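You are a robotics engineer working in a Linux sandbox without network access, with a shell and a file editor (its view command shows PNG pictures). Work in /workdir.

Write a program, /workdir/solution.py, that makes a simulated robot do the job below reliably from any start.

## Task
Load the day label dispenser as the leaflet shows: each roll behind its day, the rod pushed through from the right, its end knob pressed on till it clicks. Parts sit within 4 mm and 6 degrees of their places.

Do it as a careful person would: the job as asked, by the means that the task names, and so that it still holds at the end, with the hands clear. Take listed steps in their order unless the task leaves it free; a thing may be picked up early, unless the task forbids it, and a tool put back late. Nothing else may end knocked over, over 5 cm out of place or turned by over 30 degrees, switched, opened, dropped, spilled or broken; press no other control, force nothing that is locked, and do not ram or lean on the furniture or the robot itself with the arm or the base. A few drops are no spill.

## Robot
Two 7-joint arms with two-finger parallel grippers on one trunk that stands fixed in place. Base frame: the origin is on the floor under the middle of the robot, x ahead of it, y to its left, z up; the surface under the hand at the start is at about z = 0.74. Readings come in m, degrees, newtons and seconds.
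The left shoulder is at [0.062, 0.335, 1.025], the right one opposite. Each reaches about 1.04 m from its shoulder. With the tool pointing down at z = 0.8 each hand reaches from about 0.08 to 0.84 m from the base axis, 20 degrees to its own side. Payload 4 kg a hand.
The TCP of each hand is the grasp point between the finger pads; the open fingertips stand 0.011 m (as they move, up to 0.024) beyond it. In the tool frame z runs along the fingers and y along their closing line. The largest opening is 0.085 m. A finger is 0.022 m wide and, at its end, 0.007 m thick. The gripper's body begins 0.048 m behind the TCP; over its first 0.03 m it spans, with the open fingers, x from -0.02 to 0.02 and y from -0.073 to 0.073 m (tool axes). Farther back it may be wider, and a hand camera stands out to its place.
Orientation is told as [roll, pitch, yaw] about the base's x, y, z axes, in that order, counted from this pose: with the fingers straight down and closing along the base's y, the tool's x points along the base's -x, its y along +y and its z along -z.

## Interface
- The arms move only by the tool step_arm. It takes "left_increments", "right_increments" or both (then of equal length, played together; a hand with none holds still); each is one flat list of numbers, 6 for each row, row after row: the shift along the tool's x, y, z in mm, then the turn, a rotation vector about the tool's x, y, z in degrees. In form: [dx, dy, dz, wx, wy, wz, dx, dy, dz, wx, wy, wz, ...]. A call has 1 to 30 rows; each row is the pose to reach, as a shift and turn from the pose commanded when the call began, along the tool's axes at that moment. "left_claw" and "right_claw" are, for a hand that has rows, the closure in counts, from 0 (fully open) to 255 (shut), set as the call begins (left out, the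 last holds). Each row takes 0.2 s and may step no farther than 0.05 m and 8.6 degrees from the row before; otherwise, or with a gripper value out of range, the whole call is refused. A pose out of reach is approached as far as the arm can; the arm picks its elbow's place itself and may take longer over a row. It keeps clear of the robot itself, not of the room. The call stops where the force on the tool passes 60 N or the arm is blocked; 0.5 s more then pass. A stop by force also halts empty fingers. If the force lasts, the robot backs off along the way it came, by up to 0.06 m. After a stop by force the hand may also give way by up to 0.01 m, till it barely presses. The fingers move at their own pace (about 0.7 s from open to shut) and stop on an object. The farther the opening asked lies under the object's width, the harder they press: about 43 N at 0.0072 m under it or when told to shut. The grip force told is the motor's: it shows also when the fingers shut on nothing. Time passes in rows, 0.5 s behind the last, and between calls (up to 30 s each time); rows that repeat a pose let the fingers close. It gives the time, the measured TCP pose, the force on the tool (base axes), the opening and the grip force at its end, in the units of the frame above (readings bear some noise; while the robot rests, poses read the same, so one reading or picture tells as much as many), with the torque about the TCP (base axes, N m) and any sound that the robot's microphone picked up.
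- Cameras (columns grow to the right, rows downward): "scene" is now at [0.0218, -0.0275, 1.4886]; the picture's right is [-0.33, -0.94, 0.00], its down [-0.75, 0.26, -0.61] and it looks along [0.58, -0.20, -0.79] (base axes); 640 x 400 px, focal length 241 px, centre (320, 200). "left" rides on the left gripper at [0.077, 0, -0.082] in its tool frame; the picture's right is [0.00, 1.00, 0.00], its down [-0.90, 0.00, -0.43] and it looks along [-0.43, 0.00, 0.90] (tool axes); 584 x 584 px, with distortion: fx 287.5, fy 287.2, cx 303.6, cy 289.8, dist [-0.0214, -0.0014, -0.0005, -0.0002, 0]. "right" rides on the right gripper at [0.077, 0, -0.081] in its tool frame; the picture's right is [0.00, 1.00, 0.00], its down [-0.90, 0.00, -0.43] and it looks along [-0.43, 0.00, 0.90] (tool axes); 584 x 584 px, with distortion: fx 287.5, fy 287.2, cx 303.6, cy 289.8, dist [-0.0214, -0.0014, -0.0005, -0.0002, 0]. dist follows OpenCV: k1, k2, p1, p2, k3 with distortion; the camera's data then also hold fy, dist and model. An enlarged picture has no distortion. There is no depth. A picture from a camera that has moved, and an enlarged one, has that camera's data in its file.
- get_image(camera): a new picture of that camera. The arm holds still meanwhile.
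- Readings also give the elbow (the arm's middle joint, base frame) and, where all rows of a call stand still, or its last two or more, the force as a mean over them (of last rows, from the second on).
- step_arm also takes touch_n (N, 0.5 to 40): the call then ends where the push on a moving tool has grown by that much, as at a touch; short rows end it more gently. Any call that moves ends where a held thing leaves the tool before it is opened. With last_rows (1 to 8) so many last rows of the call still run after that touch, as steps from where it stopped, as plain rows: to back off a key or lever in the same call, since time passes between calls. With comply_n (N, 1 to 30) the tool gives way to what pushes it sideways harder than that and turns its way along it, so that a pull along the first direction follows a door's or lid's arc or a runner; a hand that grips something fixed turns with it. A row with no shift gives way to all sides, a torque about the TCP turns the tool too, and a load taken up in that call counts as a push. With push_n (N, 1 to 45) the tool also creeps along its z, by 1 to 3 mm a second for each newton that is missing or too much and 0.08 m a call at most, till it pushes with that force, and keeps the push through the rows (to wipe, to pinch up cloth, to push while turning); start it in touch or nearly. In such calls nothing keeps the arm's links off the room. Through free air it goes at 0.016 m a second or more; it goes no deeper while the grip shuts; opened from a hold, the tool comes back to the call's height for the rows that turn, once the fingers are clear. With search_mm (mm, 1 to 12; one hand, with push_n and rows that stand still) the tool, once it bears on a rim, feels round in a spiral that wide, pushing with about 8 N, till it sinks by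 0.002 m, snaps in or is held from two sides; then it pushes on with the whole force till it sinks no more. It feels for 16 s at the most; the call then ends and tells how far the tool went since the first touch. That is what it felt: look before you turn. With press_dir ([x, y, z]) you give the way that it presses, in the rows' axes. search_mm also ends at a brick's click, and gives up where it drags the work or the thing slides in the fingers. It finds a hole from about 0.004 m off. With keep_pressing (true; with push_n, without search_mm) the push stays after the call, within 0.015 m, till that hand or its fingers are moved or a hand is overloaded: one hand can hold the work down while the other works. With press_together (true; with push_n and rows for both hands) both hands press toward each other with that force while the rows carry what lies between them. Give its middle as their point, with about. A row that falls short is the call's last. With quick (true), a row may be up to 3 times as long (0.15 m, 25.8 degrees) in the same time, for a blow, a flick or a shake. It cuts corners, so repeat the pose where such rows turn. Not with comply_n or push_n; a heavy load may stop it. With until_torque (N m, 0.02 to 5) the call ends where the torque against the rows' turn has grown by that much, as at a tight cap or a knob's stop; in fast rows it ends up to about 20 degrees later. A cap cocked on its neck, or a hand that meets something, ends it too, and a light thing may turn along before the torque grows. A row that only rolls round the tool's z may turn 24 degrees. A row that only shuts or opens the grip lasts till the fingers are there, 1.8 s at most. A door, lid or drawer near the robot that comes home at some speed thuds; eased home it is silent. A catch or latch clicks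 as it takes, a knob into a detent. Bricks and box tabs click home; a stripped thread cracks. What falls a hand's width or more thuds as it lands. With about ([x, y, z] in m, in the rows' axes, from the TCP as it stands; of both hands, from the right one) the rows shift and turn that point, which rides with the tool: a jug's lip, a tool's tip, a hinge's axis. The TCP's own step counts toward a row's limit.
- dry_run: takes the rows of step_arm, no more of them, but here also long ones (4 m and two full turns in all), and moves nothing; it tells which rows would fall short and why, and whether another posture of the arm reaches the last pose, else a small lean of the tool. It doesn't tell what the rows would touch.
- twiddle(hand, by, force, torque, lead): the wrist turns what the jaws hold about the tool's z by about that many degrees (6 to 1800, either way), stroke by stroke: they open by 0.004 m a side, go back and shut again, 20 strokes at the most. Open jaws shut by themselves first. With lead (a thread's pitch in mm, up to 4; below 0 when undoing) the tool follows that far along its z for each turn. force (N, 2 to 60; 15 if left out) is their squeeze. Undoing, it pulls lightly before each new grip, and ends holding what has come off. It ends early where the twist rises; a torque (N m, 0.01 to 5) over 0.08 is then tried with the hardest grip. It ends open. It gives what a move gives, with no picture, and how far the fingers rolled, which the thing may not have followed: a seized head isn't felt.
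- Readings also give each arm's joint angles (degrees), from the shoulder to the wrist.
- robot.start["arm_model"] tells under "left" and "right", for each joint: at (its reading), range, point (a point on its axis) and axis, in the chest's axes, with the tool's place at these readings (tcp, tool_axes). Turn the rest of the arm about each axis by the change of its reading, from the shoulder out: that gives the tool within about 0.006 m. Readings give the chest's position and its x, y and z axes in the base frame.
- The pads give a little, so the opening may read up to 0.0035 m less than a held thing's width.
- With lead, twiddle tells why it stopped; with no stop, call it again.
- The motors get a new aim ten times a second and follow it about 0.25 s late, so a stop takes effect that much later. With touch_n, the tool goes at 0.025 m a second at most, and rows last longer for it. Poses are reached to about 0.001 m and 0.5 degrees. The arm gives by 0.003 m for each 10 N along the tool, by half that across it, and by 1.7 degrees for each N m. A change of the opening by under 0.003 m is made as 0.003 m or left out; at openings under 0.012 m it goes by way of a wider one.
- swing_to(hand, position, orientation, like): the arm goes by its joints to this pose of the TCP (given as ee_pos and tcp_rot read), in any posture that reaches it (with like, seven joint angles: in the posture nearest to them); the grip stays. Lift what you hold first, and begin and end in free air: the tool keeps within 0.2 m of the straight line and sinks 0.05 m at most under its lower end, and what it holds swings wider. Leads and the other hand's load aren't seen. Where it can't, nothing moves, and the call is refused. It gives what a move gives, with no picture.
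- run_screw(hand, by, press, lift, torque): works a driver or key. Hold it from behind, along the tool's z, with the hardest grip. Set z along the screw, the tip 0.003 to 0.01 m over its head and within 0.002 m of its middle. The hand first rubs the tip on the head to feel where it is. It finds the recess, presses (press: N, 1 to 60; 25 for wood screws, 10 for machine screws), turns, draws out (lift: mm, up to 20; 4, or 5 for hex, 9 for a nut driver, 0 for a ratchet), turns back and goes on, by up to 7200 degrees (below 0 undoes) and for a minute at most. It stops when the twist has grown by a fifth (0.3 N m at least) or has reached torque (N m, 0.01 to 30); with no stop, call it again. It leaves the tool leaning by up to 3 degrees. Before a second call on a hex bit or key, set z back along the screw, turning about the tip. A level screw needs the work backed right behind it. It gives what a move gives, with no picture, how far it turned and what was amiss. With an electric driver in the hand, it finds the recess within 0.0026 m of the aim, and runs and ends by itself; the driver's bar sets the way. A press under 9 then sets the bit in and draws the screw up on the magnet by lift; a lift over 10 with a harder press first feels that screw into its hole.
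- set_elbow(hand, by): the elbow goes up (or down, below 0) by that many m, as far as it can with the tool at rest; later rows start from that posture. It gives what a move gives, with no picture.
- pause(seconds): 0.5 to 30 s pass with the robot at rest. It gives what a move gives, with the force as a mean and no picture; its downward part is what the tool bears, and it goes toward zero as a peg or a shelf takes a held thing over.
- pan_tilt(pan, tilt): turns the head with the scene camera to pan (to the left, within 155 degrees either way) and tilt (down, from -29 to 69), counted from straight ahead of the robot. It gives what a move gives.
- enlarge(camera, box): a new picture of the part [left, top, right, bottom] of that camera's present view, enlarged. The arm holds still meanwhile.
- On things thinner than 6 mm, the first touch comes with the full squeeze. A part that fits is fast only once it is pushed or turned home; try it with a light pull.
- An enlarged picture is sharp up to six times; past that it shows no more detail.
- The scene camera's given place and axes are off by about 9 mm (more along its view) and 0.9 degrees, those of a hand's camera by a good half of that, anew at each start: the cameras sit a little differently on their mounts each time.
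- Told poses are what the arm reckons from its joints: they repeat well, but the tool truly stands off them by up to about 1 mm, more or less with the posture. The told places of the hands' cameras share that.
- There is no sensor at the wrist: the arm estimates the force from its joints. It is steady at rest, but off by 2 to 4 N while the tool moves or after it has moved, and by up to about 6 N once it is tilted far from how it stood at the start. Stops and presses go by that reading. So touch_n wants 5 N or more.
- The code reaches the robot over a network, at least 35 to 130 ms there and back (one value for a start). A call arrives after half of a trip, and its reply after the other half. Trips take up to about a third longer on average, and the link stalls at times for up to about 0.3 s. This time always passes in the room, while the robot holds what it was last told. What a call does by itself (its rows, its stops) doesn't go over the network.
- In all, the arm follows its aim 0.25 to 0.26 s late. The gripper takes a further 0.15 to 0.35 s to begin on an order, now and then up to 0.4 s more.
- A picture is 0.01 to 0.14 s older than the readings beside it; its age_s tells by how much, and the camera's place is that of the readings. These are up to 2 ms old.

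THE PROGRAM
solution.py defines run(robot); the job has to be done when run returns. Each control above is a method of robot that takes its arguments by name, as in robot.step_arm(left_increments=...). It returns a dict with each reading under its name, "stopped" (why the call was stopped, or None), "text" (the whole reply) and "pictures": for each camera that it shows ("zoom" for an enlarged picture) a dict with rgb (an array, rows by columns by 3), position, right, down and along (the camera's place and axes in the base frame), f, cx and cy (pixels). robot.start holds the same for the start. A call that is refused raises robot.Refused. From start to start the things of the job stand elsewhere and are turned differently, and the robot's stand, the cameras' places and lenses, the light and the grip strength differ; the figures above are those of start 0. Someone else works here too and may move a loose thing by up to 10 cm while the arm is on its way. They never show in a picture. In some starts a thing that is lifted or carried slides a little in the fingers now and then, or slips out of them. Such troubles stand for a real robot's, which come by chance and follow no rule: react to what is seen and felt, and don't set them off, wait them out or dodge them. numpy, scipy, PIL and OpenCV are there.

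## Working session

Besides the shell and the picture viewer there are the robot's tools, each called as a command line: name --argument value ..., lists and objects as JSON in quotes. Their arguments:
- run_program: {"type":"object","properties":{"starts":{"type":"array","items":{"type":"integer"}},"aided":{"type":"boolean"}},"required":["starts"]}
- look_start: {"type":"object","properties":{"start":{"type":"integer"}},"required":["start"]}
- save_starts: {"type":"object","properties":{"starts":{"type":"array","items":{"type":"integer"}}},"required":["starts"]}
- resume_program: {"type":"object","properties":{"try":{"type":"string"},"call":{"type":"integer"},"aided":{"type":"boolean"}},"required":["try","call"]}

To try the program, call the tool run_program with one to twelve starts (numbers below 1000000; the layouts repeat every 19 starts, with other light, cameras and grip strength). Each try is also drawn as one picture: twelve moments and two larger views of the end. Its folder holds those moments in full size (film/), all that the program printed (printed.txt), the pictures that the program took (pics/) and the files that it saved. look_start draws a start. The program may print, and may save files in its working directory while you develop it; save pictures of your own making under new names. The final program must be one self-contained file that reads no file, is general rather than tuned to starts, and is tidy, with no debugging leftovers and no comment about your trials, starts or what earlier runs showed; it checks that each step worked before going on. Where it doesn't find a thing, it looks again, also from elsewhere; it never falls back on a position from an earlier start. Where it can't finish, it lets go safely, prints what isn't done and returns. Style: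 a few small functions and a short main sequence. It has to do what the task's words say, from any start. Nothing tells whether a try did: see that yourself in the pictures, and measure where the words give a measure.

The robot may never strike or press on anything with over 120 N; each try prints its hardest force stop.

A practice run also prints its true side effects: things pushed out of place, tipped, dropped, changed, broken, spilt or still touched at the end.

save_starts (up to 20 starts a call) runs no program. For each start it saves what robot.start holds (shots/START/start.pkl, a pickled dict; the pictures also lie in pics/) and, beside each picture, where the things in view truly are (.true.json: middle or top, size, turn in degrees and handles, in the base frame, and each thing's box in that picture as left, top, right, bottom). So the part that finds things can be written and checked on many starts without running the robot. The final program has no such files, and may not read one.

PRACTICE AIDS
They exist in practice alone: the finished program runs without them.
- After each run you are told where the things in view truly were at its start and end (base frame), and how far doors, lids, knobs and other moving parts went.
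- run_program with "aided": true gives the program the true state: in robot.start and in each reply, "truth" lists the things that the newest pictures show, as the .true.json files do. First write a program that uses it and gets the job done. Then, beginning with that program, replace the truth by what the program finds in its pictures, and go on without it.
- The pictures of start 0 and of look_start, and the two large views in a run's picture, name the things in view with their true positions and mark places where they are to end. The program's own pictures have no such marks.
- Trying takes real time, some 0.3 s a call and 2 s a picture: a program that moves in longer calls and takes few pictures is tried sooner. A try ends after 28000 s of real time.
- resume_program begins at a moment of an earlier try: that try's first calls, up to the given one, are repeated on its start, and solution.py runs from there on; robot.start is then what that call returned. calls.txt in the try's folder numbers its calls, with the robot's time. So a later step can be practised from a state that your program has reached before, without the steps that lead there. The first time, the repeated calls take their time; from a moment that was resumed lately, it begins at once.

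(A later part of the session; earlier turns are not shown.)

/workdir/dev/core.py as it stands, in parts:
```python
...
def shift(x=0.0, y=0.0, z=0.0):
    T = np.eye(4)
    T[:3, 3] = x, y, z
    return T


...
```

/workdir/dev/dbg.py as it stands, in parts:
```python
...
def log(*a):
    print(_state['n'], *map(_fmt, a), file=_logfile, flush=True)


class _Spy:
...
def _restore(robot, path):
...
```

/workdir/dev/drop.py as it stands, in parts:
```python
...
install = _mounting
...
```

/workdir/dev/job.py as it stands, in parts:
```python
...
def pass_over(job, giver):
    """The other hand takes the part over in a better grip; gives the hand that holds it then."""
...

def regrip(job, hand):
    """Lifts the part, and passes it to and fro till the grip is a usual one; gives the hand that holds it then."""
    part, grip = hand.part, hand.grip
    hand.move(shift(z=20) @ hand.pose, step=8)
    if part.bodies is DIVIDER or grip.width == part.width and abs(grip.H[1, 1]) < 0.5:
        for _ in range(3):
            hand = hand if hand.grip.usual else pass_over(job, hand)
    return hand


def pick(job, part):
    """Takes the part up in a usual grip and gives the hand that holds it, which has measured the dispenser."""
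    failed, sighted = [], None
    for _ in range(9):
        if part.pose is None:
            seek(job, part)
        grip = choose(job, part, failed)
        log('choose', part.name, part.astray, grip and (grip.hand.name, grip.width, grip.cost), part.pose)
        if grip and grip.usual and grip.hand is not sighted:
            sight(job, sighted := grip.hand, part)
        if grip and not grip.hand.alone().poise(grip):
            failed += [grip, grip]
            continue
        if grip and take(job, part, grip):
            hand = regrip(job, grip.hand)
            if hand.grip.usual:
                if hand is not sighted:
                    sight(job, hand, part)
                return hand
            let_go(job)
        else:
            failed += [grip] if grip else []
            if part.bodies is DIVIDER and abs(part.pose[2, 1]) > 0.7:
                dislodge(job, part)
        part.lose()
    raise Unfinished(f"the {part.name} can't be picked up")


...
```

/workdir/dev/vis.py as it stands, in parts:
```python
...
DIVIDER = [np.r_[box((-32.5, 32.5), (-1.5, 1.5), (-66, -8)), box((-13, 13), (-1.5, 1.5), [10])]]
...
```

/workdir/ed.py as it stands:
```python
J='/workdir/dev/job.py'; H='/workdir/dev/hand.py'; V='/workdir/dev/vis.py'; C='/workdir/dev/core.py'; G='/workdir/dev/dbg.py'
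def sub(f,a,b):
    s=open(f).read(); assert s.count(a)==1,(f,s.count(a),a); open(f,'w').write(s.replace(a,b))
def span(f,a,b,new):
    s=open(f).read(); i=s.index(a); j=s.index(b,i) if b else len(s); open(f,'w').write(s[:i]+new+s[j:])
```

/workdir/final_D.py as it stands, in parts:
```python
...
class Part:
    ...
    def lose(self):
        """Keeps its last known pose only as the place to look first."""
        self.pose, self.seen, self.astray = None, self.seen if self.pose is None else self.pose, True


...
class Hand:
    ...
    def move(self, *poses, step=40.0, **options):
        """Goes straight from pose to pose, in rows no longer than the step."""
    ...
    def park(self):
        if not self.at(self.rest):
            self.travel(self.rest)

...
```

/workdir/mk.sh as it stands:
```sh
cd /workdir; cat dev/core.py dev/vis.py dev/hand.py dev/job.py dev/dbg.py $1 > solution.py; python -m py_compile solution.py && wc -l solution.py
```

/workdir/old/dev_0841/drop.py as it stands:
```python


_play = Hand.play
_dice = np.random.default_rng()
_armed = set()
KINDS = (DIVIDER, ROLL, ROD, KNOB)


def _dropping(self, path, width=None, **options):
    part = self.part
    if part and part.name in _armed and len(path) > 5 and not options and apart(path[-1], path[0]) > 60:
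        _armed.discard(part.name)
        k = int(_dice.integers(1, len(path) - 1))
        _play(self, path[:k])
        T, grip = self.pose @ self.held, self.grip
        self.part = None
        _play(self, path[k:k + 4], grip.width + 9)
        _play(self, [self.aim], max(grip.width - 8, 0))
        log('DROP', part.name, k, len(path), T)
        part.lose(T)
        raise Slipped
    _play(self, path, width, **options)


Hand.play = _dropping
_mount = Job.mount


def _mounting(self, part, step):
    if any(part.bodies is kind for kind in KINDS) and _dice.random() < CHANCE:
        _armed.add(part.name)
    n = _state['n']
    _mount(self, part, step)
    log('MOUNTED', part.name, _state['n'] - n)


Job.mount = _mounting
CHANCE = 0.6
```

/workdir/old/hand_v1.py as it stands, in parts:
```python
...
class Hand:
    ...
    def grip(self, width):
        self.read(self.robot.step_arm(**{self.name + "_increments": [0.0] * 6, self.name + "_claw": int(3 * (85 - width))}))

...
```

```bash
cd /workdir; awk '$1>=440' runs/071_start4013/log.txt | grep -v SOUND | cut -c1-130 | head -150
```

```text
440 reach knob [0.11 -0.38 0.98 -0.12 -0.10 -0.14]
441 grip 23.5
445 DROP knob 8 8 [668.4 84.5 777.8 -0.09 0.40 -4.3]
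448 spot knob 0.90 [666.6 58.9 752.4 83.2 27.2 25.5]
452 study knob 0.88 [666.5 60.0 753.3 87.0 26.9 27.1]
452 choose knob True [left 24 167.2] [666.5 60.0 753.3 87.0 26.9 27.1]
455 reach knob [-0.04 -0.20 0.25 0.02 -0.25 -0.07]
456 grip 24.0
459 held knob 1.00 23.5 [-0.16 -2.0 0.20 -0.21 1.08 -22.3]
459 pass [269.3 24 False]
464 reach knob [-0.28 0.12 0.06 0.07 -0.17 0.15]
465 grip 25.7
469 held knob 0.99 23.5 [0.73 0.01 -0.92 0.08 0.81 0.14]
469 pass [190.8 24 False]
476 reach knob [0.23 -0.48 0.14 -0.18 -0.17 -0.21]
477 grip 25.1
481 held knob 0.90 24.0 [-0.90 0.01 -0.88 0.22 -0.21 0.15]
481 pass [266.6 24 False]
487 reach knob [-0.27 -0.05 0.03 -0.01 0.09 -0.26]
488 grip 24.0
498 spot knob 1.00 [593.1 159.0 749.9 89.3 28.1 19.1]
502 study knob 0.97 [594.6 159.1 753.1 87.7 23.3 23.4]
502 choose knob True [right 24 113.6] [594.6 159.1 753.1 87.7 23.3 23.4]
506 reach knob [0.17 0.57 1.27 0.00 -0.21 -0.09]
507 grip 24.0
510 held knob 1.00 24.0 [-0.80 -0.19 0.01 -0.05 2.3 0.42]
510 pass [292.6 26.0 False]
515 reach knob [-0.30 -0.62 0.29 -0.09 -0.15 0.06]
516 grip 25.9
520 held knob 0.84 25.9 [-0.34 -0.05 -0.68 -0.38 -11.5 0.49]
520 pass [202.6 24 False]
526 reach knob [0.44 0.32 0.41 0.10 -0.11 0.23]
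527 grip 24.0
531 held knob 0.92 24.0 [0.27 -0.12 -0.29 0.00 0.64 -0.05]
531 pass [250.1 24 False]
537 reach knob [0.09 -0.54 0.40 0.05 0.05 0.03]
538 grip 24.0
548 spot knob 1.00 [552.9 44.7 750.8 20.4 120.3 122.0]
552 study knob 0.93 [554.1 44.6 753.6 29.1 110.6 110.7]
552 choose knob True [right 24 106.8] [554.1 44.6 753.6 29.1 110.6 110.7]
556 reach knob [0.26 -0.13 0.16 -0.19 -0.00 0.04]
557 grip 23.5
560 held knob 0.99 23.5 [-0.55 -0.79 -0.68 0.17 -0.27 0.14]
560 pass [275.5 26.0 False]
565 reach knob [0.61 -0.06 0.05 -0.06 0.05 -0.06]
566 grip 25.9
570 held knob 0.84 25.9 [0.24 0.55 -0.10 0.02 0.22 0.03]
570 pass [206.5 24 False]
576 reach knob [0.48 0.05 -0.02 -0.11 0.08 0.11]
577 grip 23.5
581 held knob 0.79 23.5 [0.21 0.31 0.24 0.11 -1.36 0.20]
581 pass [304.9 24 False]
587 reach knob [-0.05 -0.24 0.12 0.05 0.10 -0.00]
588 grip 23.5
598 spot knob 1.00 [585.8 130.6 751.5 46.6 101.3 101.7]
602 study knob 0.99 [586.7 130.1 753.5 42.2 100.3 100.3]
602 choose knob True [right 24 107.6] [586.7 130.1 753.5 42.2 100.3 100.3]
606 reach knob [0.03 0.24 0.26 0.11 0.10 0.03]
607 grip 24.0
610 held knob 0.99 24.0 [0.60 0.24 -0.22 0.00 0.77 0.39]
610 pass [275.5 26.0 False]
615 reach knob [-0.10 -0.00 0.43 0.14 0.07 0.08]
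616 grip 25.7
620 held knob 0.84 25.7 [0.29 0.37 -0.02 -0.04 -4.9 -0.05]
620 pass [203.2 24 False]
626 reach knob [0.66 0.06 0.01 -0.11 -0.10 0.06]
627 grip 23.2
631 held knob 0.96 23.2 [-0.48 -0.33 -0.04 -0.16 0.82 -0.25]
631 pass [288.1 24 False]
637 reach knob [-0.54 0.47 0.31 -0.04 -0.12 0.06]
638 grip 24.0
641 unwind left [25.2 40.9 15.7 93.1 -77.2 53.0 29.3] [34.6 54.7 -99.6 -47.7 6.3 -9.3]
650 spot knob 1.00 [563.4 26.4 754.5 -36.1 117.5 -108.3]
654 study knob 0.93 [565.0 25.7 753.0 -28.5 111.4 -111.0]
654 choose knob True [right 24 106.9] [565.0 25.7 753.0 -28.5 111.4 -111.0]
658 reach knob [-0.01 -0.49 0.16 0.09 0.20 0.08]
659 grip 24.0
662 held knob 0.91 23.5 [1.26 -3.2 0.57 -0.03 0.77 4.0]
662 pass [287.7 26.0 False]
667 reach knob [-0.24 -0.26 0.46 0.25 -0.02 0.30]
668 grip 25.9
672 held knob 0.92 25.9 [-0.24 0.21 0.29 0.27 4.8 0.54]
672 pass [194.9 24 False]
678 reach knob [0.07 -0.14 0.35 0.04 -0.21 -0.27]
679 grip 24.0
683 held knob 0.80 24.0 [0.16 0.27 -0.08 -0.17 0.06 -0.17]
683 pass [250.1 24 False]
689 reach knob [0.16 -0.48 -0.18 0.01 -0.04 0.06]
690 grip 24.0
700 spot knob 1.00 [589.3 161.9 753.8 -78.9 73.0 -63.3]
704 study knob 0.97 [590.9 162.4 752.7 -69.2 69.4 -69.1]
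704 choose knob True [right 24 113.6] [590.9 162.4 752.7 -69.2 69.4 -69.1]
708 reach knob [-0.04 0.29 0.82 -0.10 0.22 -0.05]
709 grip 24.0
712 held knob 0.90 24.0 [2.0 -2.0 -0.37 -0.22 0.93 3.0]
712 pass [294.2 26.0 False]
717 reach knob [-0.16 0.03 0.13 -0.10 0.00 -0.20]
718 grip 25.9
722 held knob 1.00 25.9 [0.73 -0.27 -0.05 -0.16 -4.7 -0.07]
722 pass [194.7 24 False]
728 reach knob [0.10 -0.01 0.16 -0.13 -0.25 -0.02]
729 grip 24.0
733 held knob 0.94 24.0 [-3.2 1.37 -0.31 0.24 0.22 10.1]
733 pass [280.8 24 False]
739 reach knob [-0.06 0.38 -0.61 -0.24 -0.00 0.00]
740 grip 23.5
750 spot knob 1.00 [556.5 36.0 753.9 -86.4 49.4 -39.9]
754 study knob 0.95 [557.9 36.5 753.0 -81.1 46.7 -46.3]
754 choose knob True [right 24 106.9] [557.9 36.5 753.0 -81.1 46.7 -46.3]
758 reach knob [0.43 0.21 -0.19 0.15 0.10 0.03]
759 grip 23.5
762 held knob 0.89 23.5 [0.87 -1.5 0.62 0.08 -0.56 4.0]
762 pass [297.2 26.0 False]
767 reach knob [0.08 0.03 -0.31 -0.18 -0.15 -0.07]
768 grip 25.9
772 held knob 1.00 25.9 [-0.52 0.09 0.38 0.02 -0.39 -0.22]
772 pass [196.5 24 False]
778 reach knob [0.19 0.14 0.49 -0.06 0.01 0.21]
779 grip 23.5
783 held knob 0.94 23.5 [0.14 1.08 0.21 -0.19 -1.35 -9.5]
783 pass [298.6 24 False]
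789 reach knob [0.08 0.04 0.76 0.18 0.08 0.04]
790 grip 23.2
800 spot knob 1.00 [559.6 74.9 753.6 -51.9 -77.9 83.3]
804 study knob 0.95 [561.4 74.8 753.5 -60.9 -80.8 80.5]
804 choose knob True [right 24 107.2] [561.4 74.8 753.5 -60.9 -80.8 80.5]
808 reach knob [-0.09 0.37 1.41 0.04 0.00 0.43]
809 grip 24.0
812 held knob 0.78 24.0 [0.43 0.19 -0.50 -0.18 0.35 0.42]
812 pass [275.4 26.0 False]
817 reach knob [-0.08 -0.34 0.17 -0.12 -0.21 0.11]
818 grip 25.7
822 held knob 0.88 25.7 [0.26 0.44 -0.21 -0.08 6.1 -0.15]
822 pass [200.8 24 False]
828 reach knob [0.21 0.08 0.26 -0.13 -0.33 -0.11]
829 grip 23.2
833 held knob 0.82 23.2 [-0.46 0.08 0.30 -0.02 -1.42 0.11]
833 pass [287.3 24 False]
839 reach knob [0.41 -0.58 -0.05 0.15 0.16 0.01]
840 grip 23.5
850 spot knob 1.00 [560.2 114.2 749.6 35.6 114.3 108.1]
854 study knob 0.96 [561.4 114.7 753.2 30.5 109.6 109.6]
854 choose knob True [right 24 107.3] [561.4 114.7 753.2 30.5 109.6 109.6]
858 reach knob [0.29 -0.01 -0.16 0.04 0.10 0.02]
859 grip 24.0
862 held knob 0.99 24.0 [0.03 -0.17 -0.39 0.23 2.2 0.28]
862 pass [275.1 26.0 False]
867 reach knob [0.13 -0.75 0.50 -0.06 -0.13 -0.04]
868 grip 25.9
872 held knob 0.84 25.9 [-0.65 -0.04 -0.87 -0.44 -11.7 0.42]
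```

```bash
cd /workdir; for f in runs/0[4-7]*/log.txt; do if grep -q "choose knob True" $f; then echo "$f: $(awk '/choose knob True/{s=1} s' $f | grep -E "choose knob| pass |MOUNTED|GAVEUP" | sed -E 's/^[0-9]+ //; s/choose knob True \[([a-z]+) ([0-9.]+) ([0-9.]+)\].*/|C \1 \2 \3/; s/pass \[([0-9.]+) ([0-9.]+) (True|False)\]/p\2\3/; s/False//; s/True/U/' | tr '\n' ' ' | cut -c1-400)"; fi; done
```

```text
runs/042_start210/log.txt: |C left 24 172.6 pass 225.1 24  pass 272.3 24  pass 195.6 24  |C left 24 15.7 MOUNTED knob 110 
runs/042_start211/log.txt: |C left 24 15.6 |C right 24 126.3 pass 335.2 26.0  pass 191.1 24  pass 331.0 26.0  |C left 24 17.3 MOUNTED knob 178 
runs/043_start200/log.txt: |C left 24 166.6 p24 p24 p24 |C left 24 26.7 |C left 24 32.2 |C left 24 35.0 
runs/043_start203/log.txt: |C left 24 188.8 p24 p24 p24 |C left 24 27.1 MOUNTED knob 109 
runs/043_start208/log.txt: |C left 24 14.1 MOUNTED knob 63 
runs/043_start217/log.txt: |C left 24 50.2 MOUNTED knob 60 
runs/048_start200/log.txt: |C left 24 27.9 
runs/050_start200/log.txt: |C left 24 24.6 
runs/051_start204/log.txt: |C left 24 15.8 MOUNTED knob 56 
runs/051_start210/log.txt: |C left 24 14.1 |C right 24 106.6 p26.0 p24 p24 |C right 24 106.9 p24 p24 p24 |C right 24 106.9 p26.0 p24 p24 |C right 24 106.6 p24 p24 p24U MOUNTED knob 299 
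runs/055_start2001/log.txt: |C left 24 12.8 
runs/056_start2001/log.txt: |C left 24 12.6 
runs/070_start4011/log.txt: |C right 24 144.7 p24 p24 p24 |C right 24 127.1 p24 p24 p24 |C right 24 132.5 p26.0 p24 p24U MOUNTED knob 200 
runs/070_start4014/log.txt: |C left 24 166.4 p26.0 p24 p24 |C right 24 106.6 p24U MOUNTED knob 131 
runs/070_start4019/log.txt: |C left 24 13.6 MOUNTED knob 59 
runs/071_start4013/log.txt: |C left 24 167.2 p24 p24 p24 |C right 24 113.6 p26.0 p24 p24 |C right 24 106.8 p26.0 p24 p24 |C right 24 107.6 p26.0 p24 p24 |C right 24 106.9 p26.0 p24 p24 |C right 24 113.6 p26.0 p24 p24 |C right 24 106.9 p26.0 p24 p24 |C right 24 107.2 p26.0 p24 p24 |C right 24 107.3 p26.0 p24 p24 GAVEUP knob 466 the knob can't be picked up |C right 24 113.6 p26.0 p26.0 p24 |C right 24 107.3 p24 p26.0 p26.0 |C 
runs/071_start4018/log.txt: |C left 24 171.5 pass None p24 p24 |C left 24 24.2 MOUNTED knob 99 
```

```bash
cd /workdir; for f in runs/0[4-7]*/log.txt; do grep -E "choose .* roll True| pass |MOUNTED|GAVEUP|choose" $f | sed -E 's/^[0-9]+ //' | awk '/^choose/{if(s)print s; s=""; if($0~/roll True/) s="C " $5 " " $6 " " ($7+0>100?"other":"usual")} /^pass/{if(s) s=s " p" $3 $4} END{if(s)print s}'; done | sed 's/\[left//; s/\[right//' | sort | uniq -c | sort -rn
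```

```text
     27 C  51 usual
     23 C  51 other p51True]
      9 C  51 other p51True
      7 C  51 other
      2 C  51 other p51False] p51True]
      1 C  24.0 other
```

```bash
cd /workdir; python - <<'E'
from ed import *
span(J,'def regrip(job, hand):','def pick(job, part):','''def regrip(job, hand):
    """Lifts the part, and passes it to and fro while that leads to a usual grip; gives the hand that holds it then."""
    part = hand.part
    hand.move(shift(z=20) @ hand.pose, step=8)
    for _ in range(3):
        across_rim = hand.grip.width == part.width and abs(hand.grip.H[1, 1]) < 0.5
        if not hand.grip.usual and (part.bodies is DIVIDER or across_rim):
            hand = pass_over(job, hand)
    return hand


''')
E
sed -i "s/^CHANCE = .*/CHANCE = dict(d=0.1, r=0.1, rod=0.3, knob=1)/" dev/drop.py
ls runs/071_start4013/*.pkl | tail -4; cat > dev/t7.py <<'E'


def run(robot):
    job = _restore(_Spy(robot), '/workdir/runs/071_start4013/STATE')
    job.knob.lose()
    job.knob.seen = shift(668.4, 84.5, 777.8)
    install(job, job.knob, cap)
    log('MOUNTED')
    for hand in job.hands:
        hand.park()
E
sed -n 443,448p runs/071_start4013/calls.txt
```

```text
runs/071_start4013/state379.pkl
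runs/071_start4013/state399.pkl
runs/071_start4013/state433.pkl
runs/071_start4013/state899.pkl
443 757.1 s step_arm
444 758.1 s step_arm
445 759.4 s step_arm
446 762.8 s step_arm
447 762.9 s get_image
448 763.4 s enlarge
```

```bash
cd /workdir; sed -i 's/STATE/state433.pkl/' dev/t7.py; sh mk.sh dev/t7.py
```

```text
1734 solution.py
```

resume_program --try "071_start4013" --call 445 --aided true

```text
start 4013: the program ran to its end; ended at 941 s after 96 calls; force stops 0; side effects: none; picture: runs/072_start4013/film.png
truly, at the start (base frame, m): label dispenser middle [0.649, -0.075, 0.768], turned -95.0 degrees; roll divider middle [0.602, -0.265, 0.786], turned -71.0 degrees; roll divider middle [0.616, -0.305, 0.786], turned -71.0 degrees; roll divider middle [0.63, -0.344, 0.786], turned -71.0 degrees; roll divider middle [0.643, -0.384, 0.786], turned -71.0 degrees; roll divider middle [0.657, -0.424, 0.786], turned -71.0 degrees; roll divider middle [0.671, -0.463, 0.786], turned -71.0 degrees; monday label roll middle [0.49, 0.023, 0.773], turned -88.0 degrees; tuesday label roll middle [0.491, -0.145, 0.773], turned -88.0 degrees; wednesday label roll middle [0.489, 0.191, 0.773], turned -89.0 degrees; thursday label roll middle [0.49, -0.089, 0.773], turned -89.0 degrees; friday label roll middle [0.489, 0.135, 0.773], turned -88.0 degrees; saturday label roll middle [0.49, -0.033, 0.773], turned -88.0 degrees; sunday label roll middle [0.49, 0.079, 0.773], turned -89.0 degrees; dispenser rod middle [0.784, -0.349, 0.767], turned -170.0 degrees; end knob middle [0.617, 0.224, 0.76], turned -27.0 degrees
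truly, at the end (base frame, m): label dispenser middle [0.647, -0.069, 0.768], turned -94.0 degrees; roll divider middle [0.651, -0.147, 0.788], turned -94.0 degrees; roll divider middle [0.661, 0.008, 0.788], turned -94.0 degrees; roll divider middle [0.66, -0.023, 0.788], turned -94.0 degrees; roll divider middle [0.657, -0.054, 0.788], turned -94.0 degrees; roll divider middle [0.655, -0.085, 0.788], turned -94.0 degrees; roll divider middle [0.652, -0.116, 0.788], turned -94.0 degrees; monday label roll middle [0.662, 0.023, 0.775], turned 174.0 degrees; tuesday label roll middle [0.661, -0.008, 0.776], turned -4.0 degrees; wednesday label roll middle [0.658, -0.039, 0.776], turned 176.0 degrees; thursday label roll middle [0.655, -0.07, 0.776], turned 176.0 degrees; friday label roll middle [0.653, -0.1, 0.776], turned -4.0 degrees; saturday label roll middle [0.65, -0.13, 0.776], turned -4.0 degrees; sunday label roll middle [0.651, -0.162, 0.776], turned 176.0 degrees; dispenser rod middle [0.656, -0.076, 0.777], turned -4.0 degrees; end knob middle [0.665, 0.058, 0.777], turned -4.0 degrees
```

```bash
cd /workdir; grep -E "choose|pass|MOUNTED" runs/072_start4013/log.txt | cut -c1-100; sh mk.sh dev/drop.py
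```

```text
11 choose knob True [left 24 167.2] [666.3 60.1 752.8 82.3 -43.4 -43.4]
18 pass [246.6 24 False]
28 pass None
30 pass [291.9 24 False]
52 choose knob True [left 24 35.8] [553.6 -32.9 751.9 74.0 -71.9 66.0]
95 MOUNTED
1765 solution.py
```

run_program --starts '[4009,4012,4015,4017,4020,4022,4024,4025]' --aided true

```text
start 4009: the program ran to its end; ended at 1006 s after 570 calls; force stops 0; side effects: none; picture: runs/073_start4009/film.png
truly, at the start (base frame, m): label dispenser middle [0.562, -0.042, 0.768], turned -94.0 degrees; roll divider middle [0.457, -0.3, 0.786], turned -86.0 degrees; roll divider middle [0.46, -0.342, 0.786], turned -86.0 degrees; roll divider middle [0.463, -0.384, 0.786], turned -86.0 degrees; roll divider middle [0.466, -0.426, 0.786], turned -86.0 degrees; roll divider middle [0.469, -0.468, 0.786], turned -86.0 degrees; roll divider middle [0.472, -0.51, 0.786], turned -86.0 degrees; monday label roll middle [0.412, 0.025, 0.773], turned -88.0 degrees; tuesday label roll middle [0.393, -0.142, 0.773], turned -88.0 degrees; wednesday label roll middle [0.432, 0.192, 0.773], turned -88.0 degrees; thursday label roll middle [0.399, -0.086, 0.773], turned -88.0 degrees; friday label roll middle [0.425, 0.136, 0.773], turned -88.0 degrees; saturday label roll middle [0.406, -0.031, 0.773], turned -88.0 degrees; sunday label roll middle [0.419, 0.081, 0.773], turned -88.0 degrees; dispenser rod middle [0.719, -0.186, 0.767], turned -172.0 degrees; end knob middle [0.676, 0.178, 0.76], turned -26.0 degrees
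truly, at the end (base frame, m): label dispenser middle [0.562, -0.036, 0.768], turned -94.0 degrees; roll divider middle [0.577, 0.041, 0.788], turned -94.0 degrees; roll divider middle [0.574, 0.01, 0.788], turned -94.0 degrees; roll divider middle [0.573, -0.021, 0.788], turned -94.0 degrees; roll divider middle [0.571, -0.052, 0.788], turned -94.0 degrees; roll divider middle [0.569, -0.083, 0.788], turned -94.0 degrees; roll divider middle [0.565, -0.114, 0.788], turned -95.0 degrees; monday label roll middle [0.578, 0.056, 0.776], turned -4.0 degrees; tuesday label roll middle [0.575, 0.026, 0.776], turned -4.0 degrees; wednesday label roll middle [0.575, -0.006, 0.776], turned 176.0 degrees; thursday label roll middle [0.573, -0.036, 0.776], turned 176.0 degrees; friday label roll middle [0.57, -0.068, 0.776], turned 176.0 degrees; saturday label roll middle [0.568, -0.098, 0.776], turned -4.0 degrees; sunday label roll middle [0.565, -0.129, 0.776], turned 176.0 degrees; dispenser rod middle [0.571, -0.043, 0.777], turned 176.0 degrees; end knob middle [0.581, 0.091, 0.777], turned -4.0 degrees

start 4012: the program ran to its end; ended at 2041 s after 1175 calls; force stops 0; side effects: none; picture: runs/073_start4012/film.png
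truly, at the start (base frame, m): label dispenser middle [0.61, 0.026, 0.768], turned -92.0 degrees; roll divider middle [0.515, -0.191, 0.786], turned -96.0 degrees; roll divider middle [0.511, -0.232, 0.786], turned -96.0 degrees; roll divider middle [0.506, -0.274, 0.786], turned -96.0 degrees; roll divider middle [0.502, -0.316, 0.786], turned -96.0 degrees; roll divider middle [0.498, -0.358, 0.786], turned -96.0 degrees; roll divider middle [0.494, -0.4, 0.786], turned -96.0 degrees; monday label roll middle [0.419, 0.07, 0.773], turned -86.0 degrees; tuesday label roll middle [0.444, -0.096, 0.773], turned -86.0 degrees; wednesday label roll middle [0.394, 0.236, 0.773], turned -86.0 degrees; thursday label roll middle [0.436, -0.041, 0.773], turned -86.0 degrees; friday label roll middle [0.402, 0.181, 0.773], turned -86.0 degrees; saturday label roll middle [0.427, 0.014, 0.773], turned -86.0 degrees; sunday label roll middle [0.411, 0.125, 0.773], turned -86.0 degrees; dispenser rod middle [0.638, -0.277, 0.767], turned -171.0 degrees; end knob middle [0.537, 0.19, 0.76], turned -10.0 degrees
truly, at the end (base frame, m): label dispenser middle [0.635, 0.236, 0.768], turned -90.0 degrees; roll divider middle [0.645, 0.314, 0.788], turned -90.0 degrees; roll divider middle [0.644, 0.283, 0.788], turned -90.0 degrees; roll divider middle [0.645, 0.252, 0.788], turned -90.0 degrees; roll divider middle [0.649, 0.202, 0.763], turned 0.0 degrees; roll divider middle [0.645, 0.159, 0.788], turned -90.0 degrees; roll divider middle [0.5, -0.4, 0.786], turned -96.0 degrees; monday label roll middle [0.419, 0.07, 0.773], turned -86.0 degrees; tuesday label roll middle [0.444, -0.096, 0.773], turned -86.0 degrees; wednesday label roll middle [0.394, 0.236, 0.773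], turned -86.0 degrees; thursday label roll middle [0.436, -0.041, 0.773], turned -86.0 degrees; friday label roll middle [0.402, 0.181, 0.773], turned -86.0 degrees; saturday label roll middle [0.427, 0.014, 0.773], turned -86.0 degrees; sunday label roll middle [0.411, 0.125, 0.773], turned -86.0 degrees; dispenser rod middle [0.638, -0.277, 0.767], turned -171.0 degrees; end knob middle [0.537, 0.19, 0.76], turned -10.0 degrees
Stopped: the divider 4 can't be picked up. Not in place: divider 4, divider 5, Monday roll, Tuesday roll, Wednesday roll, Thursday roll, Friday roll, Saturday roll, Sunday roll, rod, knob.

start 4015: the program ran to its end; ended at 646 s after 403 calls; force stops 0; side effects: none; picture: runs/073_start4015/film.png
truly, at the start (base frame, m): label dispenser middle [0.544, 0.114, 0.768], turned -98.0 degrees; roll divider middle [0.421, -0.147, 0.786], turned -62.0 degrees; roll divider middle [0.441, -0.184, 0.786], turned -62.0 degrees; roll divider middle [0.461, -0.221, 0.786], turned -62.0 degrees; roll divider middle [0.481, -0.258, 0.786], turned -62.0 degrees; roll divider middle [0.501, -0.295, 0.786], turned -62.0 degrees; roll divider middle [0.52, -0.332, 0.786], turned -62.0 degrees; monday label roll middle [0.405, 0.253, 0.773], turned 0.0 degrees; tuesday label roll middle [0.389, 0.086, 0.773], turned 0.0 degrees; wednesday label roll middle [0.42, 0.42, 0.773], turned 0.0 degrees; thursday label roll middle [0.394, 0.142, 0.773], turned 0.0 degrees; friday label roll middle [0.415, 0.365, 0.773], turned 0.0 degrees; saturday label roll middle [0.4, 0.197, 0.773], turned 0.0 degrees; sunday label roll middle [0.41, 0.309, 0.773], turned 0.0 degrees; dispenser rod middle [0.694, -0.117, 0.767], turned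 -171.0 degrees; end knob middle [0.564, 0.305, 0.76], turned 3.0 degrees
truly, at the end (base frame, m): label dispenser middle [0.544, 0.115, 0.768], turned -98.0 degrees; roll divider middle [0.564, 0.19, 0.788], turned -98.0 degrees; roll divider middle [0.56, 0.159, 0.788], turned -98.0 degrees; roll divider middle [0.556, 0.129, 0.788], turned -98.0 degrees; roll divider middle [0.551, 0.098, 0.788], turned -98.0 degrees; roll divider middle [0.548, 0.068, 0.788], turned -98.0 degrees; roll divider middle [0.544, 0.037, 0.788], turned -98.0 degrees; monday label roll middle [0.566, 0.205, 0.776], turned -8.0 degrees; tuesday label roll middle [0.562, 0.174, 0.776], turned 173.0 degrees; wednesday label roll middle [0.557, 0.143, 0.776], turned 172.0 degrees; thursday label roll middle [0.553, 0.113, 0.776], turned -8.0 degrees; friday label roll middle [0.549, 0.082, 0.776], turned -7.0 degrees; saturday label roll middle [0.545, 0.051, 0.776], turned 173.0 degrees; sunday label roll middle [0.542, 0.02, 0.776], turned 172.0 degrees; dispenser rod middle [0.553, 0.107, 0.777], turned 172.0 degrees; end knob middle [0.571, 0.24, 0.777], turned -8.0 degrees

start 4017: the program ran to its end; ended at 871 s after 525 calls; force stops 0; side effects: none; picture: runs/073_start4017/film.png
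truly, at the start (base frame, m): label dispenser middle [0.714, -0.016, 0.768], turned -82.0 degrees; roll divider middle [0.544, -0.28, 0.786], turned -60.0 degrees; roll divider middle [0.565, -0.316, 0.786], turned -60.0 degrees; roll divider middle [0.586, -0.353, 0.786], turned -60.0 degrees; roll divider middle [0.608, -0.389, 0.786], turned -60.0 degrees; roll divider middle [0.629, -0.425, 0.786], turned -60.0 degrees; roll divider middle [0.65, -0.461, 0.786], turned -60.0 degrees; monday label roll middle [0.534, 0.096, 0.773], turned -86.0 degrees; tuesday label roll middle [0.523, -0.072, 0.773], turned -86.0 degrees; wednesday label roll middle [0.544, 0.263, 0.773], turned -88.0 degrees; thursday label roll middle [0.526, -0.016, 0.773], turned -88.0 degrees; friday label roll middle [0.541, 0.208, 0.773], turned -86.0 degrees; saturday label roll middle [0.53, 0.04, 0.773], turned -86.0 degrees; sunday label roll middle [0.537, 0.152, 0.773], turned -90.0 degrees; dispenser rod middle [0.751, -0.361, 0.767], turned 173.0 degrees; end knob middle [0.799, 0.205, 0.76], turned 17.0 degrees
truly, at the end (base frame, m): label dispenser middle [0.712, -0.014, 0.768], turned -92.0 degrees; roll divider middle [0.719, -0.092, 0.788], turned -92.0 degrees; roll divider middle [0.723, 0.063, 0.788], turned -92.0 degrees; roll divider middle [0.723, 0.032, 0.788], turned -92.0 degrees; roll divider middle [0.721, 0.001, 0.788], turned -92.0 degrees; roll divider middle [0.721, -0.03, 0.788], turned -92.0 degrees; roll divider middle [0.719, -0.061, 0.788], turned -92.0 degrees; monday label roll middle [0.725, 0.078, 0.776], turned -2.0 degrees; tuesday label roll middle [0.723, 0.048, 0.776], turned -1.0 degrees; wednesday label roll middle [0.724, 0.016,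 0.776], turned -2.0 degrees; thursday label roll middle [0.722, -0.013, 0.776], turned -2.0 degrees; friday label roll middle [0.722, -0.046, 0.776], turned 178.0 degrees; saturday label roll middle [0.719, -0.077, 0.776], turned -2.0 degrees; sunday label roll middle [0.718, -0.107, 0.776], turned 178.0 degrees; dispenser rod middle [0.721, -0.021, 0.777], turned -2.0 degrees; end knob middle [0.725, 0.113, 0.777], turned 178.0 degrees

start 4020: the program ran to its end; ended at 3713 s after 2237 calls; force stops 0; side effects: none; picture: runs/073_start4020/film.png
truly, at the start (base frame, m): label dispenser middle [0.592, 0.182, 0.768], turned -100.0 degrees; roll divider middle [0.561, -0.079, 0.786], turned -116.0 degrees; roll divider middle [0.542, -0.117, 0.786], turned -116.0 degrees; roll divider middle [0.524, -0.154, 0.786], turned -116.0 degrees; roll divider middle [0.505, -0.192, 0.786], turned -116.0 degrees; roll divider middle [0.487, -0.23, 0.786], turned -116.0 degrees; roll divider middle [0.468, -0.268, 0.786], turned -116.0 degrees; monday label roll middle [0.428, 0.215, 0.773], turned 0.0 degrees; tuesday label roll middle [0.425, 0.047, 0.773], turned 0.0 degrees; wednesday label roll middle [0.431, 0.382, 0.773], turned 0.0 degrees; thursday label roll middle [0.426, 0.103, 0.773], turned 0.0 degrees; friday label roll middle [0.43, 0.326, 0.773], turned 0.0 degrees; saturday label roll middle [0.427, 0.159, 0.773], turned 0.0 degrees; sunday label roll middle [0.429, 0.271, 0.773], turned 0.0 degrees; dispenser rod middle [0.694, -0.127, 0.767], turned -170.0 degrees; end knob middle [0.685, 0.414, 0.76], turned 3.0 degrees
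truly, at the end (base frame, m): label dispenser middle [0.619, 0.346, 0.768], turned -84.0 degrees; roll divider middle [0.613, 0.418, 0.797], turned -89.0 degrees; roll divider middle [0.616, 0.389, 0.796], turned -84.0 degrees; roll divider middle [0.622, 0.359, 0.797], turned -84.0 degrees; roll divider middle [0.636, 0.27, 0.788], turned 96.0 degrees; roll divider middle [0.627, 0.329, 0.795], turned -84.0 degrees; roll divider middle [0.635, 0.299, 0.791], turned -84.0 degrees; monday label roll middle [0.619, 0.433, 0.791], turned 177.0 degrees; tuesday label roll middle [0.622, 0.404, 0.788], turned 41.0 degrees; wednesday label roll middle [0.625, 0.375, 0.784], turned 162.0 degrees; thursday label roll middle [0.628, 0.345, 0.781], turned 40.0 degrees; friday label roll middle [0.631, 0.315, 0.778], turned 161.0 degrees; saturday label roll middle [0.636, 0.286, 0.776], turned 89.0 degrees; sunday label roll middle [0.639, 0.257, 0.775], turned 126.0 degrees; dispenser rod middle [0.628, 0.339, 0.789], turned -63.0 degrees; end knob middle [0.618, 0.078, 0.752], turned -90.0 degrees
Stopped: the knob doesn't go into its place. Not in place: knob.

start 4022: the program ran to its end; ended at 1166 s after 653 calls; force stops 0; side effects: none; picture: runs/073_start4022/film.png
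truly, at the start (base frame, m): label dispenser middle [0.57, 0.064, 0.768], turned -84.0 degrees; roll divider middle [0.507, -0.105, 0.786], turned -92.0 degrees; roll divider middle [0.505, -0.147, 0.786], turned -92.0 degrees; roll divider middle [0.503, -0.189, 0.786], turned -92.0 degrees; roll divider middle [0.501, -0.231, 0.786], turned -92.0 degrees; roll divider middle [0.5, -0.273, 0.786], turned -92.0 degrees; roll divider middle [0.498, -0.315, 0.786], turned -92.0 degrees; monday label roll middle [0.4, 0.205, 0.773], turned -86.0 degrees; tuesday label roll middle [0.417, 0.038, 0.773], turned -86.0 degrees; wednesday label roll middle [0.383, 0.372, 0.773], turned -86.0 degrees; thursday label roll middle [0.411, 0.094, 0.773], turned -86.0 degrees; friday label roll middle [0.388, 0.317, 0.773], turned -86.0 degrees; saturday label roll middle [0.406, 0.149, 0.773], turned -86.0 degrees; sunday label roll middle [0.394, 0.261, 0.773], turned -86.0 degrees; dispenser rod middle [0.614, -0.224, 0.767], turned -168.0 degrees; end knob middle [0.509, 0.321, 0.76], turned 12.0 degrees
truly, at the end (base frame, m): label dispenser middle [0.634, 0.061, 0.768], turned -80.0 degrees; roll divider middle [0.629, 0.139, 0.788], turned -80.0 degrees; roll divider middle [0.657, -0.014, 0.788], turned -79.0 degrees; roll divider middle [0.635, 0.108, 0.788], turned -80.0 degrees; roll divider middle [0.64, 0.078, 0.788], turned -79.0 degrees; roll divider middle [0.645, 0.048, 0.788], turned -80.0 degrees; roll divider middle [0.651, 0.017, 0.788], turned -80.0 degrees; monday label roll middle [0.627, 0.154, 0.776], turned -170.0 degrees; tuesday label roll middle [0.634, 0.124, 0.776], turned 10.0 degrees; wednesday label roll middle [0.639, 0.094, 0.776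], turned -168.0 degrees; thursday label roll middle [0.643, 0.062, 0.776], turned 11.0 degrees; friday label roll middle [0.65, 0.032, 0.776], turned -170.0 degrees; saturday label roll middle [0.655, 0.002, 0.776], turned -169.0 degrees; sunday label roll middle [0.661, -0.03, 0.776], turned -171.0 degrees; dispenser rod middle [0.644, 0.057, 0.777], turned -170.0 degrees; end knob middle [0.62, 0.188, 0.777], turned -169.0 degrees

start 4024: the program ran to its end; ended at 864 s after 434 calls; force stops 0; side effects: none; picture: runs/073_start4024/film.png
truly, at the start (base frame, m): label dispenser middle [0.63, 0.131, 0.768], turned -97.0 degrees; roll divider middle [0.537, -0.113, 0.786], turned -60.0 degrees; roll divider middle [0.558, -0.149, 0.786], turned -60.0 degrees; roll divider middle [0.579, -0.186, 0.786], turned -60.0 degrees; roll divider middle [0.599, -0.222, 0.786], turned -60.0 degrees; roll divider middle [0.62, -0.259, 0.786], turned -60.0 degrees; roll divider middle [0.641, -0.295, 0.786], turned -60.0 degrees; monday label roll middle [0.497, 0.216, 0.773], turned 0.0 degrees; tuesday label roll middle [0.49, 0.048, 0.773], turned 0.0 degrees; wednesday label roll middle [0.504, 0.384, 0.773], turned 0.0 degrees; thursday label roll middle [0.492, 0.104, 0.773], turned 0.0 degrees; friday label roll middle [0.502, 0.328, 0.773], turned 0.0 degrees; saturday label roll middle [0.495, 0.16, 0.773], turned 0.0 degrees; sunday label roll middle [0.5, 0.272, 0.773], turned 0.0 degrees; dispenser rod middle [0.733, -0.162, 0.767], turned -174.0 degrees; end knob middle [0.653, 0.303, 0.76], turned -20.0 degrees
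truly, at the end (base frame, m): label dispenser middle [0.63, 0.131, 0.768], turned -97.0 degrees; roll divider middle [0.65, 0.207, 0.788], turned -97.0 degrees; roll divider middle [0.645, 0.177, 0.788], turned -97.0 degrees; roll divider middle [0.641, 0.145, 0.788], turned -97.0 degrees; roll divider middle [0.637, 0.115, 0.788], turned -97.0 degrees; roll divider middle [0.634, 0.085, 0.788], turned -97.0 degrees; roll divider middle [0.629, 0.061, 0.788], turned -109.0 degrees; monday label roll middle [0.497, 0.216, 0.773], turned 0.0 degrees; tuesday label roll middle [0.49, 0.048, 0.773], turned 0.0 degrees; wednesday label roll middle [0.504, 0.384, 0.773], turned 0.0 degrees; thursday label roll middle [0.492, 0.104, 0.773], turned 0.0 degrees; friday label roll middle [0.502, 0.328, 0.773], turned 0.0 degrees; saturday label roll middle [0.495, 0.16, 0.773], turned 0.0 degrees; sunday label roll middle [0.5, 0.272, 0.773], turned 0.0 degrees; dispenser rod middle [0.733, -0.162, 0.767], turned -174.0 degrees; end knob middle [0.653, 0.303, 0.76], turned -20.0 degrees
Stopped: the divider 6 is nowhere to be seen. Not in place: divider 6, Monday roll, Tuesday roll, Wednesday roll, Thursday roll, Friday roll, Saturday roll, Sunday roll, rod, knob.

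start 4025: the program ran to its end; ended at 902 s after 522 calls; force stops 0; side effects: none; picture: runs/073_start4025/film.png
truly, at the start (base frame, m): label dispenser middle [0.668, 0.119, 0.768], turned -65.0 degrees; roll divider middle [0.426, -0.046, 0.786], turned -87.0 degrees; roll divider middle [0.428, -0.088, 0.786], turned -87.0 degrees; roll divider middle [0.43, -0.13, 0.786], turned -87.0 degrees; roll divider middle [0.432, -0.172, 0.786], turned -87.0 degrees; roll divider middle [0.434, -0.214, 0.786], turned -87.0 degrees; roll divider middle [0.435, -0.256, 0.786], turned -87.0 degrees; monday label roll middle [0.5, 0.22, 0.773], turned -88.0 degrees; tuesday label roll middle [0.515, 0.053, 0.773], turned -88.0 degrees; wednesday label roll middle [0.485, 0.387, 0.773], turned -88.0 degrees; thursday label roll middle [0.51, 0.108, 0.773], turned -88.0 degrees; friday label roll middle [0.49, 0.332, 0.773], turned -88.0 degrees; saturday label roll middle [0.505, 0.164, 0.773], turned -88.0 degrees; sunday label roll middle [0.495, 0.276, 0.773], turned -88.0 degrees; dispenser rod middle [0.693, -0.201, 0.767], turned 165.0 degrees; end knob middle [0.698, 0.348, 0.76], turned -32.0 degrees
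truly, at the end (base frame, m): label dispenser middle [0.668, 0.119, 0.768], turned -65.0 degrees; roll divider middle [0.644, 0.193, 0.788], turned -65.0 degrees; roll divider middle [0.658, 0.165, 0.788], turned -65.0 degrees; roll divider middle [0.709, 0.053, 0.788], turned -65.0 degrees; roll divider middle [0.671, 0.137, 0.788], turned -65.0 degrees; roll divider middle [0.684, 0.109, 0.788], turned -65.0 degrees; roll divider middle [0.696, 0.08, 0.788], turned -65.0 degrees; monday label roll middle [0.638, 0.208, 0.775], turned -155.0 degrees; tuesday label roll middle [0.651, 0.179, 0.776], turned -155.0 degrees; wednesday label roll middle [0.665, 0.152, 0.776], turned -155.0 degrees; thursday label roll middle [0.677, 0.124, 0.776], turned 25.0 degrees; friday label roll middle [0.691, 0.094, 0.776], turned -155.0 degrees; saturday label roll middle [0.704, 0.067, 0.775], turned -155.0 degrees; sunday label roll middle [0.717, 0.038, 0.776], turned 25.0 degrees; dispenser rod middle [0.693, -0.201, 0.767], turned 165.0 degrees; end knob middle [0.698, 0.348, 0.76], turned -32.0 degrees
Stopped: the Sunday roll is nowhere to be seen. Not in place: Sunday roll, rod, knob.
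```

```bash
cd /workdir; for r in runs/073_*; do echo == $r; grep -E "DROP|GAVEUP" $r/log.txt | cut -c1-90; grep MOUNTED $r/log.txt | awk '$NF>45' | tr '\n' ';'; echo; done; grep -A14 "choose Sunday" runs/073_start4025/log.txt | head -40; grep -A1 "check.*roll" runs/073_start4025/log.txt | grep -v '^--'
```

```text
== runs/073_start4009
140 DROP divider 4 5 14 [497.7 -315.7 908.0 0.20 0.10 1.7]
269 DROP Tuesday roll 14 26 [513.9 -36.2 868.5 -0.24 -0.06 83.2]
440 DROP rod 10 10 [565.7 -438.9 788.1 0.21 0.35 -4.3]
513 DROP knob 7 7 [582.3 120.2 778.3 -0.22 -0.59 -4.0]
195 MOUNTED divider 4 66;501 MOUNTED rod 72;569 MOUNTED knob 68;
== runs/073_start4012
155 DROP divider 4 10 13 [603.5 -28.0 908.1 0.10 -0.01 -8.8]
333 GAVEUP divider 4 189 the divider 4 can't be picked up
1036 GAVEUP divider 5 703 the divider 5 doesn't go into its place
1172 GAVEUP divider 4 55 the divider 4 can't be picked up
1117 MOUNTED divider 6 81;
== runs/073_start4015
246 DROP Wednesday roll 11 11 [558.3 142.7 867.7 -0.21 -0.09 -7.9]

== runs/073_start4017
109 DROP divider 2 2 15 [586.5 -352.8 907.9 -0.00 -0.00 30.2]
398 DROP rod 6 6 [731.0 -411.2 787.6 0.20 2.3 -2.2]
477 DROP knob 6 7 [726.6 140.8 819.2 -0.09 5.5 -1.7]
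165 MOUNTED divider 2 67;465 MOUNTED rod 78;524 MOUNTED knob 59;
== runs/073_start4020
138 DROP divider 4 9 14 [571.5 56.2 909.1 -0.87 -1.20 -15.1]
282 GAVEUP divider 4 155 the divider 4 is nowhere to be seen
667 GAVEUP divider 5 385 the divider 5 can't be picked up
1255 DROP rod 9 10 [580.3 -64.8 820.3 -0.03 -0.36 -9.3]
1354 DROP knob 6 6 [646.6 483.8 778.2 0.07 0.09 -9.6]
1769 GAVEUP knob 433 the knob doesn't go into its place
2236 GAVEUP knob 467 the knob doesn't go into its place
1049 MOUNTED divider 6 382;1336 MOUNTED rod 93;
== runs/073_start4022
294 DROP Wednesday roll 2 13 [381.9 374.0 868.0 -0.10 -0.01 5.9]
396 DROP Saturday roll 9 27 [529.8 73.3 867.7 -0.25 -0.29 -119.7]
470 DROP rod 7 7 [736.7 -328.1 787.6 0.28 -2.9 9.8]
538 DROP knob 8 8 [613.8 215.7 778.3 -0.10 -0.01 10.5]
283 MOUNTED Tuesday roll 49;344 MOUNTED Wednesday roll 61;437 MOUNTED Saturday roll 52;526 MOUNTED rod 67;652 MOUNTED knob 126;
== runs/073_start4024
120 DROP divider 3 13 13 [641.8 144.7 866.4 0.02 0.30 -7.2]
179 DROP divider 6 13 13 [629.6 52.3 866.5 0.09 -0.11 -7.5]
295 GAVEUP divider 6 127 the divider 6 is nowhere to be seen
433 GAVEUP divider 6 138 the divider 6 is nowhere to be seen

== runs/073_start4025
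232 DROP Tuesday roll 15 29 [601.7 134.1 867.8 -0.17 -0.41 -74.5]
449 GAVEUP Sunday roll 108 the Sunday roll is nowhere to be seen
521 GAVEUP Sunday roll 72 the Sunday roll is nowhere to be seen

341 choose Sunday roll False [left 51 8.0] [494.9 277.2 773.0 0.00 0.00 5.2]
343 sight left 1.00 [676.3 124.2 740.4 0.00 0.00 25.1]
345 hover Sunday roll left 51 8.0 0.96 [494.6 276.7 774.2 0.00 0.00 5.2] [-0.33 -0.46 1.17 0.00 0.00 0.00]
347 reach Sunday roll [0.11 -0.19 -0.07 0.00 0.20 -0.12]
348 grip 50.9
351 strip 1.00 [0.60 0.18 -0.34 0.00 0.00 0.01]
352 held Sunday roll 1.00 50.9 [-0.39 0.34 -0.66 0.51 0.00 0.08]
356 hop [0 0] 0.09
361 check Sunday roll 0.65 [-4.8 1.37 0.00 -1.33 0.00 1.19]
364 spot Sunday roll 0.91 [729.3 45.2 791.8 -50.9 -17.9 -150.3]
368 study Sunday roll 0.61 [722.0 43.0 802.0 -11.9 0.11 24.3]
372 spot Sunday roll 0.78 [721.3 -11.2 860.2 50.9 21.8 -153.0]
373 spot Sunday roll 0.36 [608.6 222.9 773.1 29.2 -38.9 105.2]
374 spot Sunday roll 0.52 [894.4 -46.3 786.6 -91.4 133.7 -11.4]
375 spot Sunday roll 0.47 [902.4 -152.3 748.0 89.1 12.1 -8.2]
221 check Monday roll 0.95 [0.13 0.27 0.00 -1.29 0.00 0.31]
221 print 1.48
234 check Tuesday roll 0.85 [-0.81 -2.2 0.00 -3.8 0.00 -0.65]
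234 print 0.07
260 check Tuesday roll 0.94 [0.67 -1.8 0.00 -3.1 -0.00 -0.33]
260 print 1.11
281 check Wednesday roll 0.80 [0.47 0.63 0.00 0.45 0.00 -0.25]
281 print 1.27
301 check Thursday roll 0.93 [-0.18 -1.02 0.00 -3.8 -0.00 -0.90]
301 print 1.8
321 check Friday roll 0.83 [0.93 -1.6 0.00 -0.37 0.00 -0.02]
321 print 1.6
341 check Saturday roll 0.85 [1.06 0.45 0.00 0.15 -0.00 0.25]
341 print 1.11
361 check Sunday roll 0.65 [-4.8 1.37 0.00 -1.33 0.00 1.19]
364 spot Sunday roll 0.91 [729.3 45.2 791.8 -50.9 -17.9 -150.3]
```

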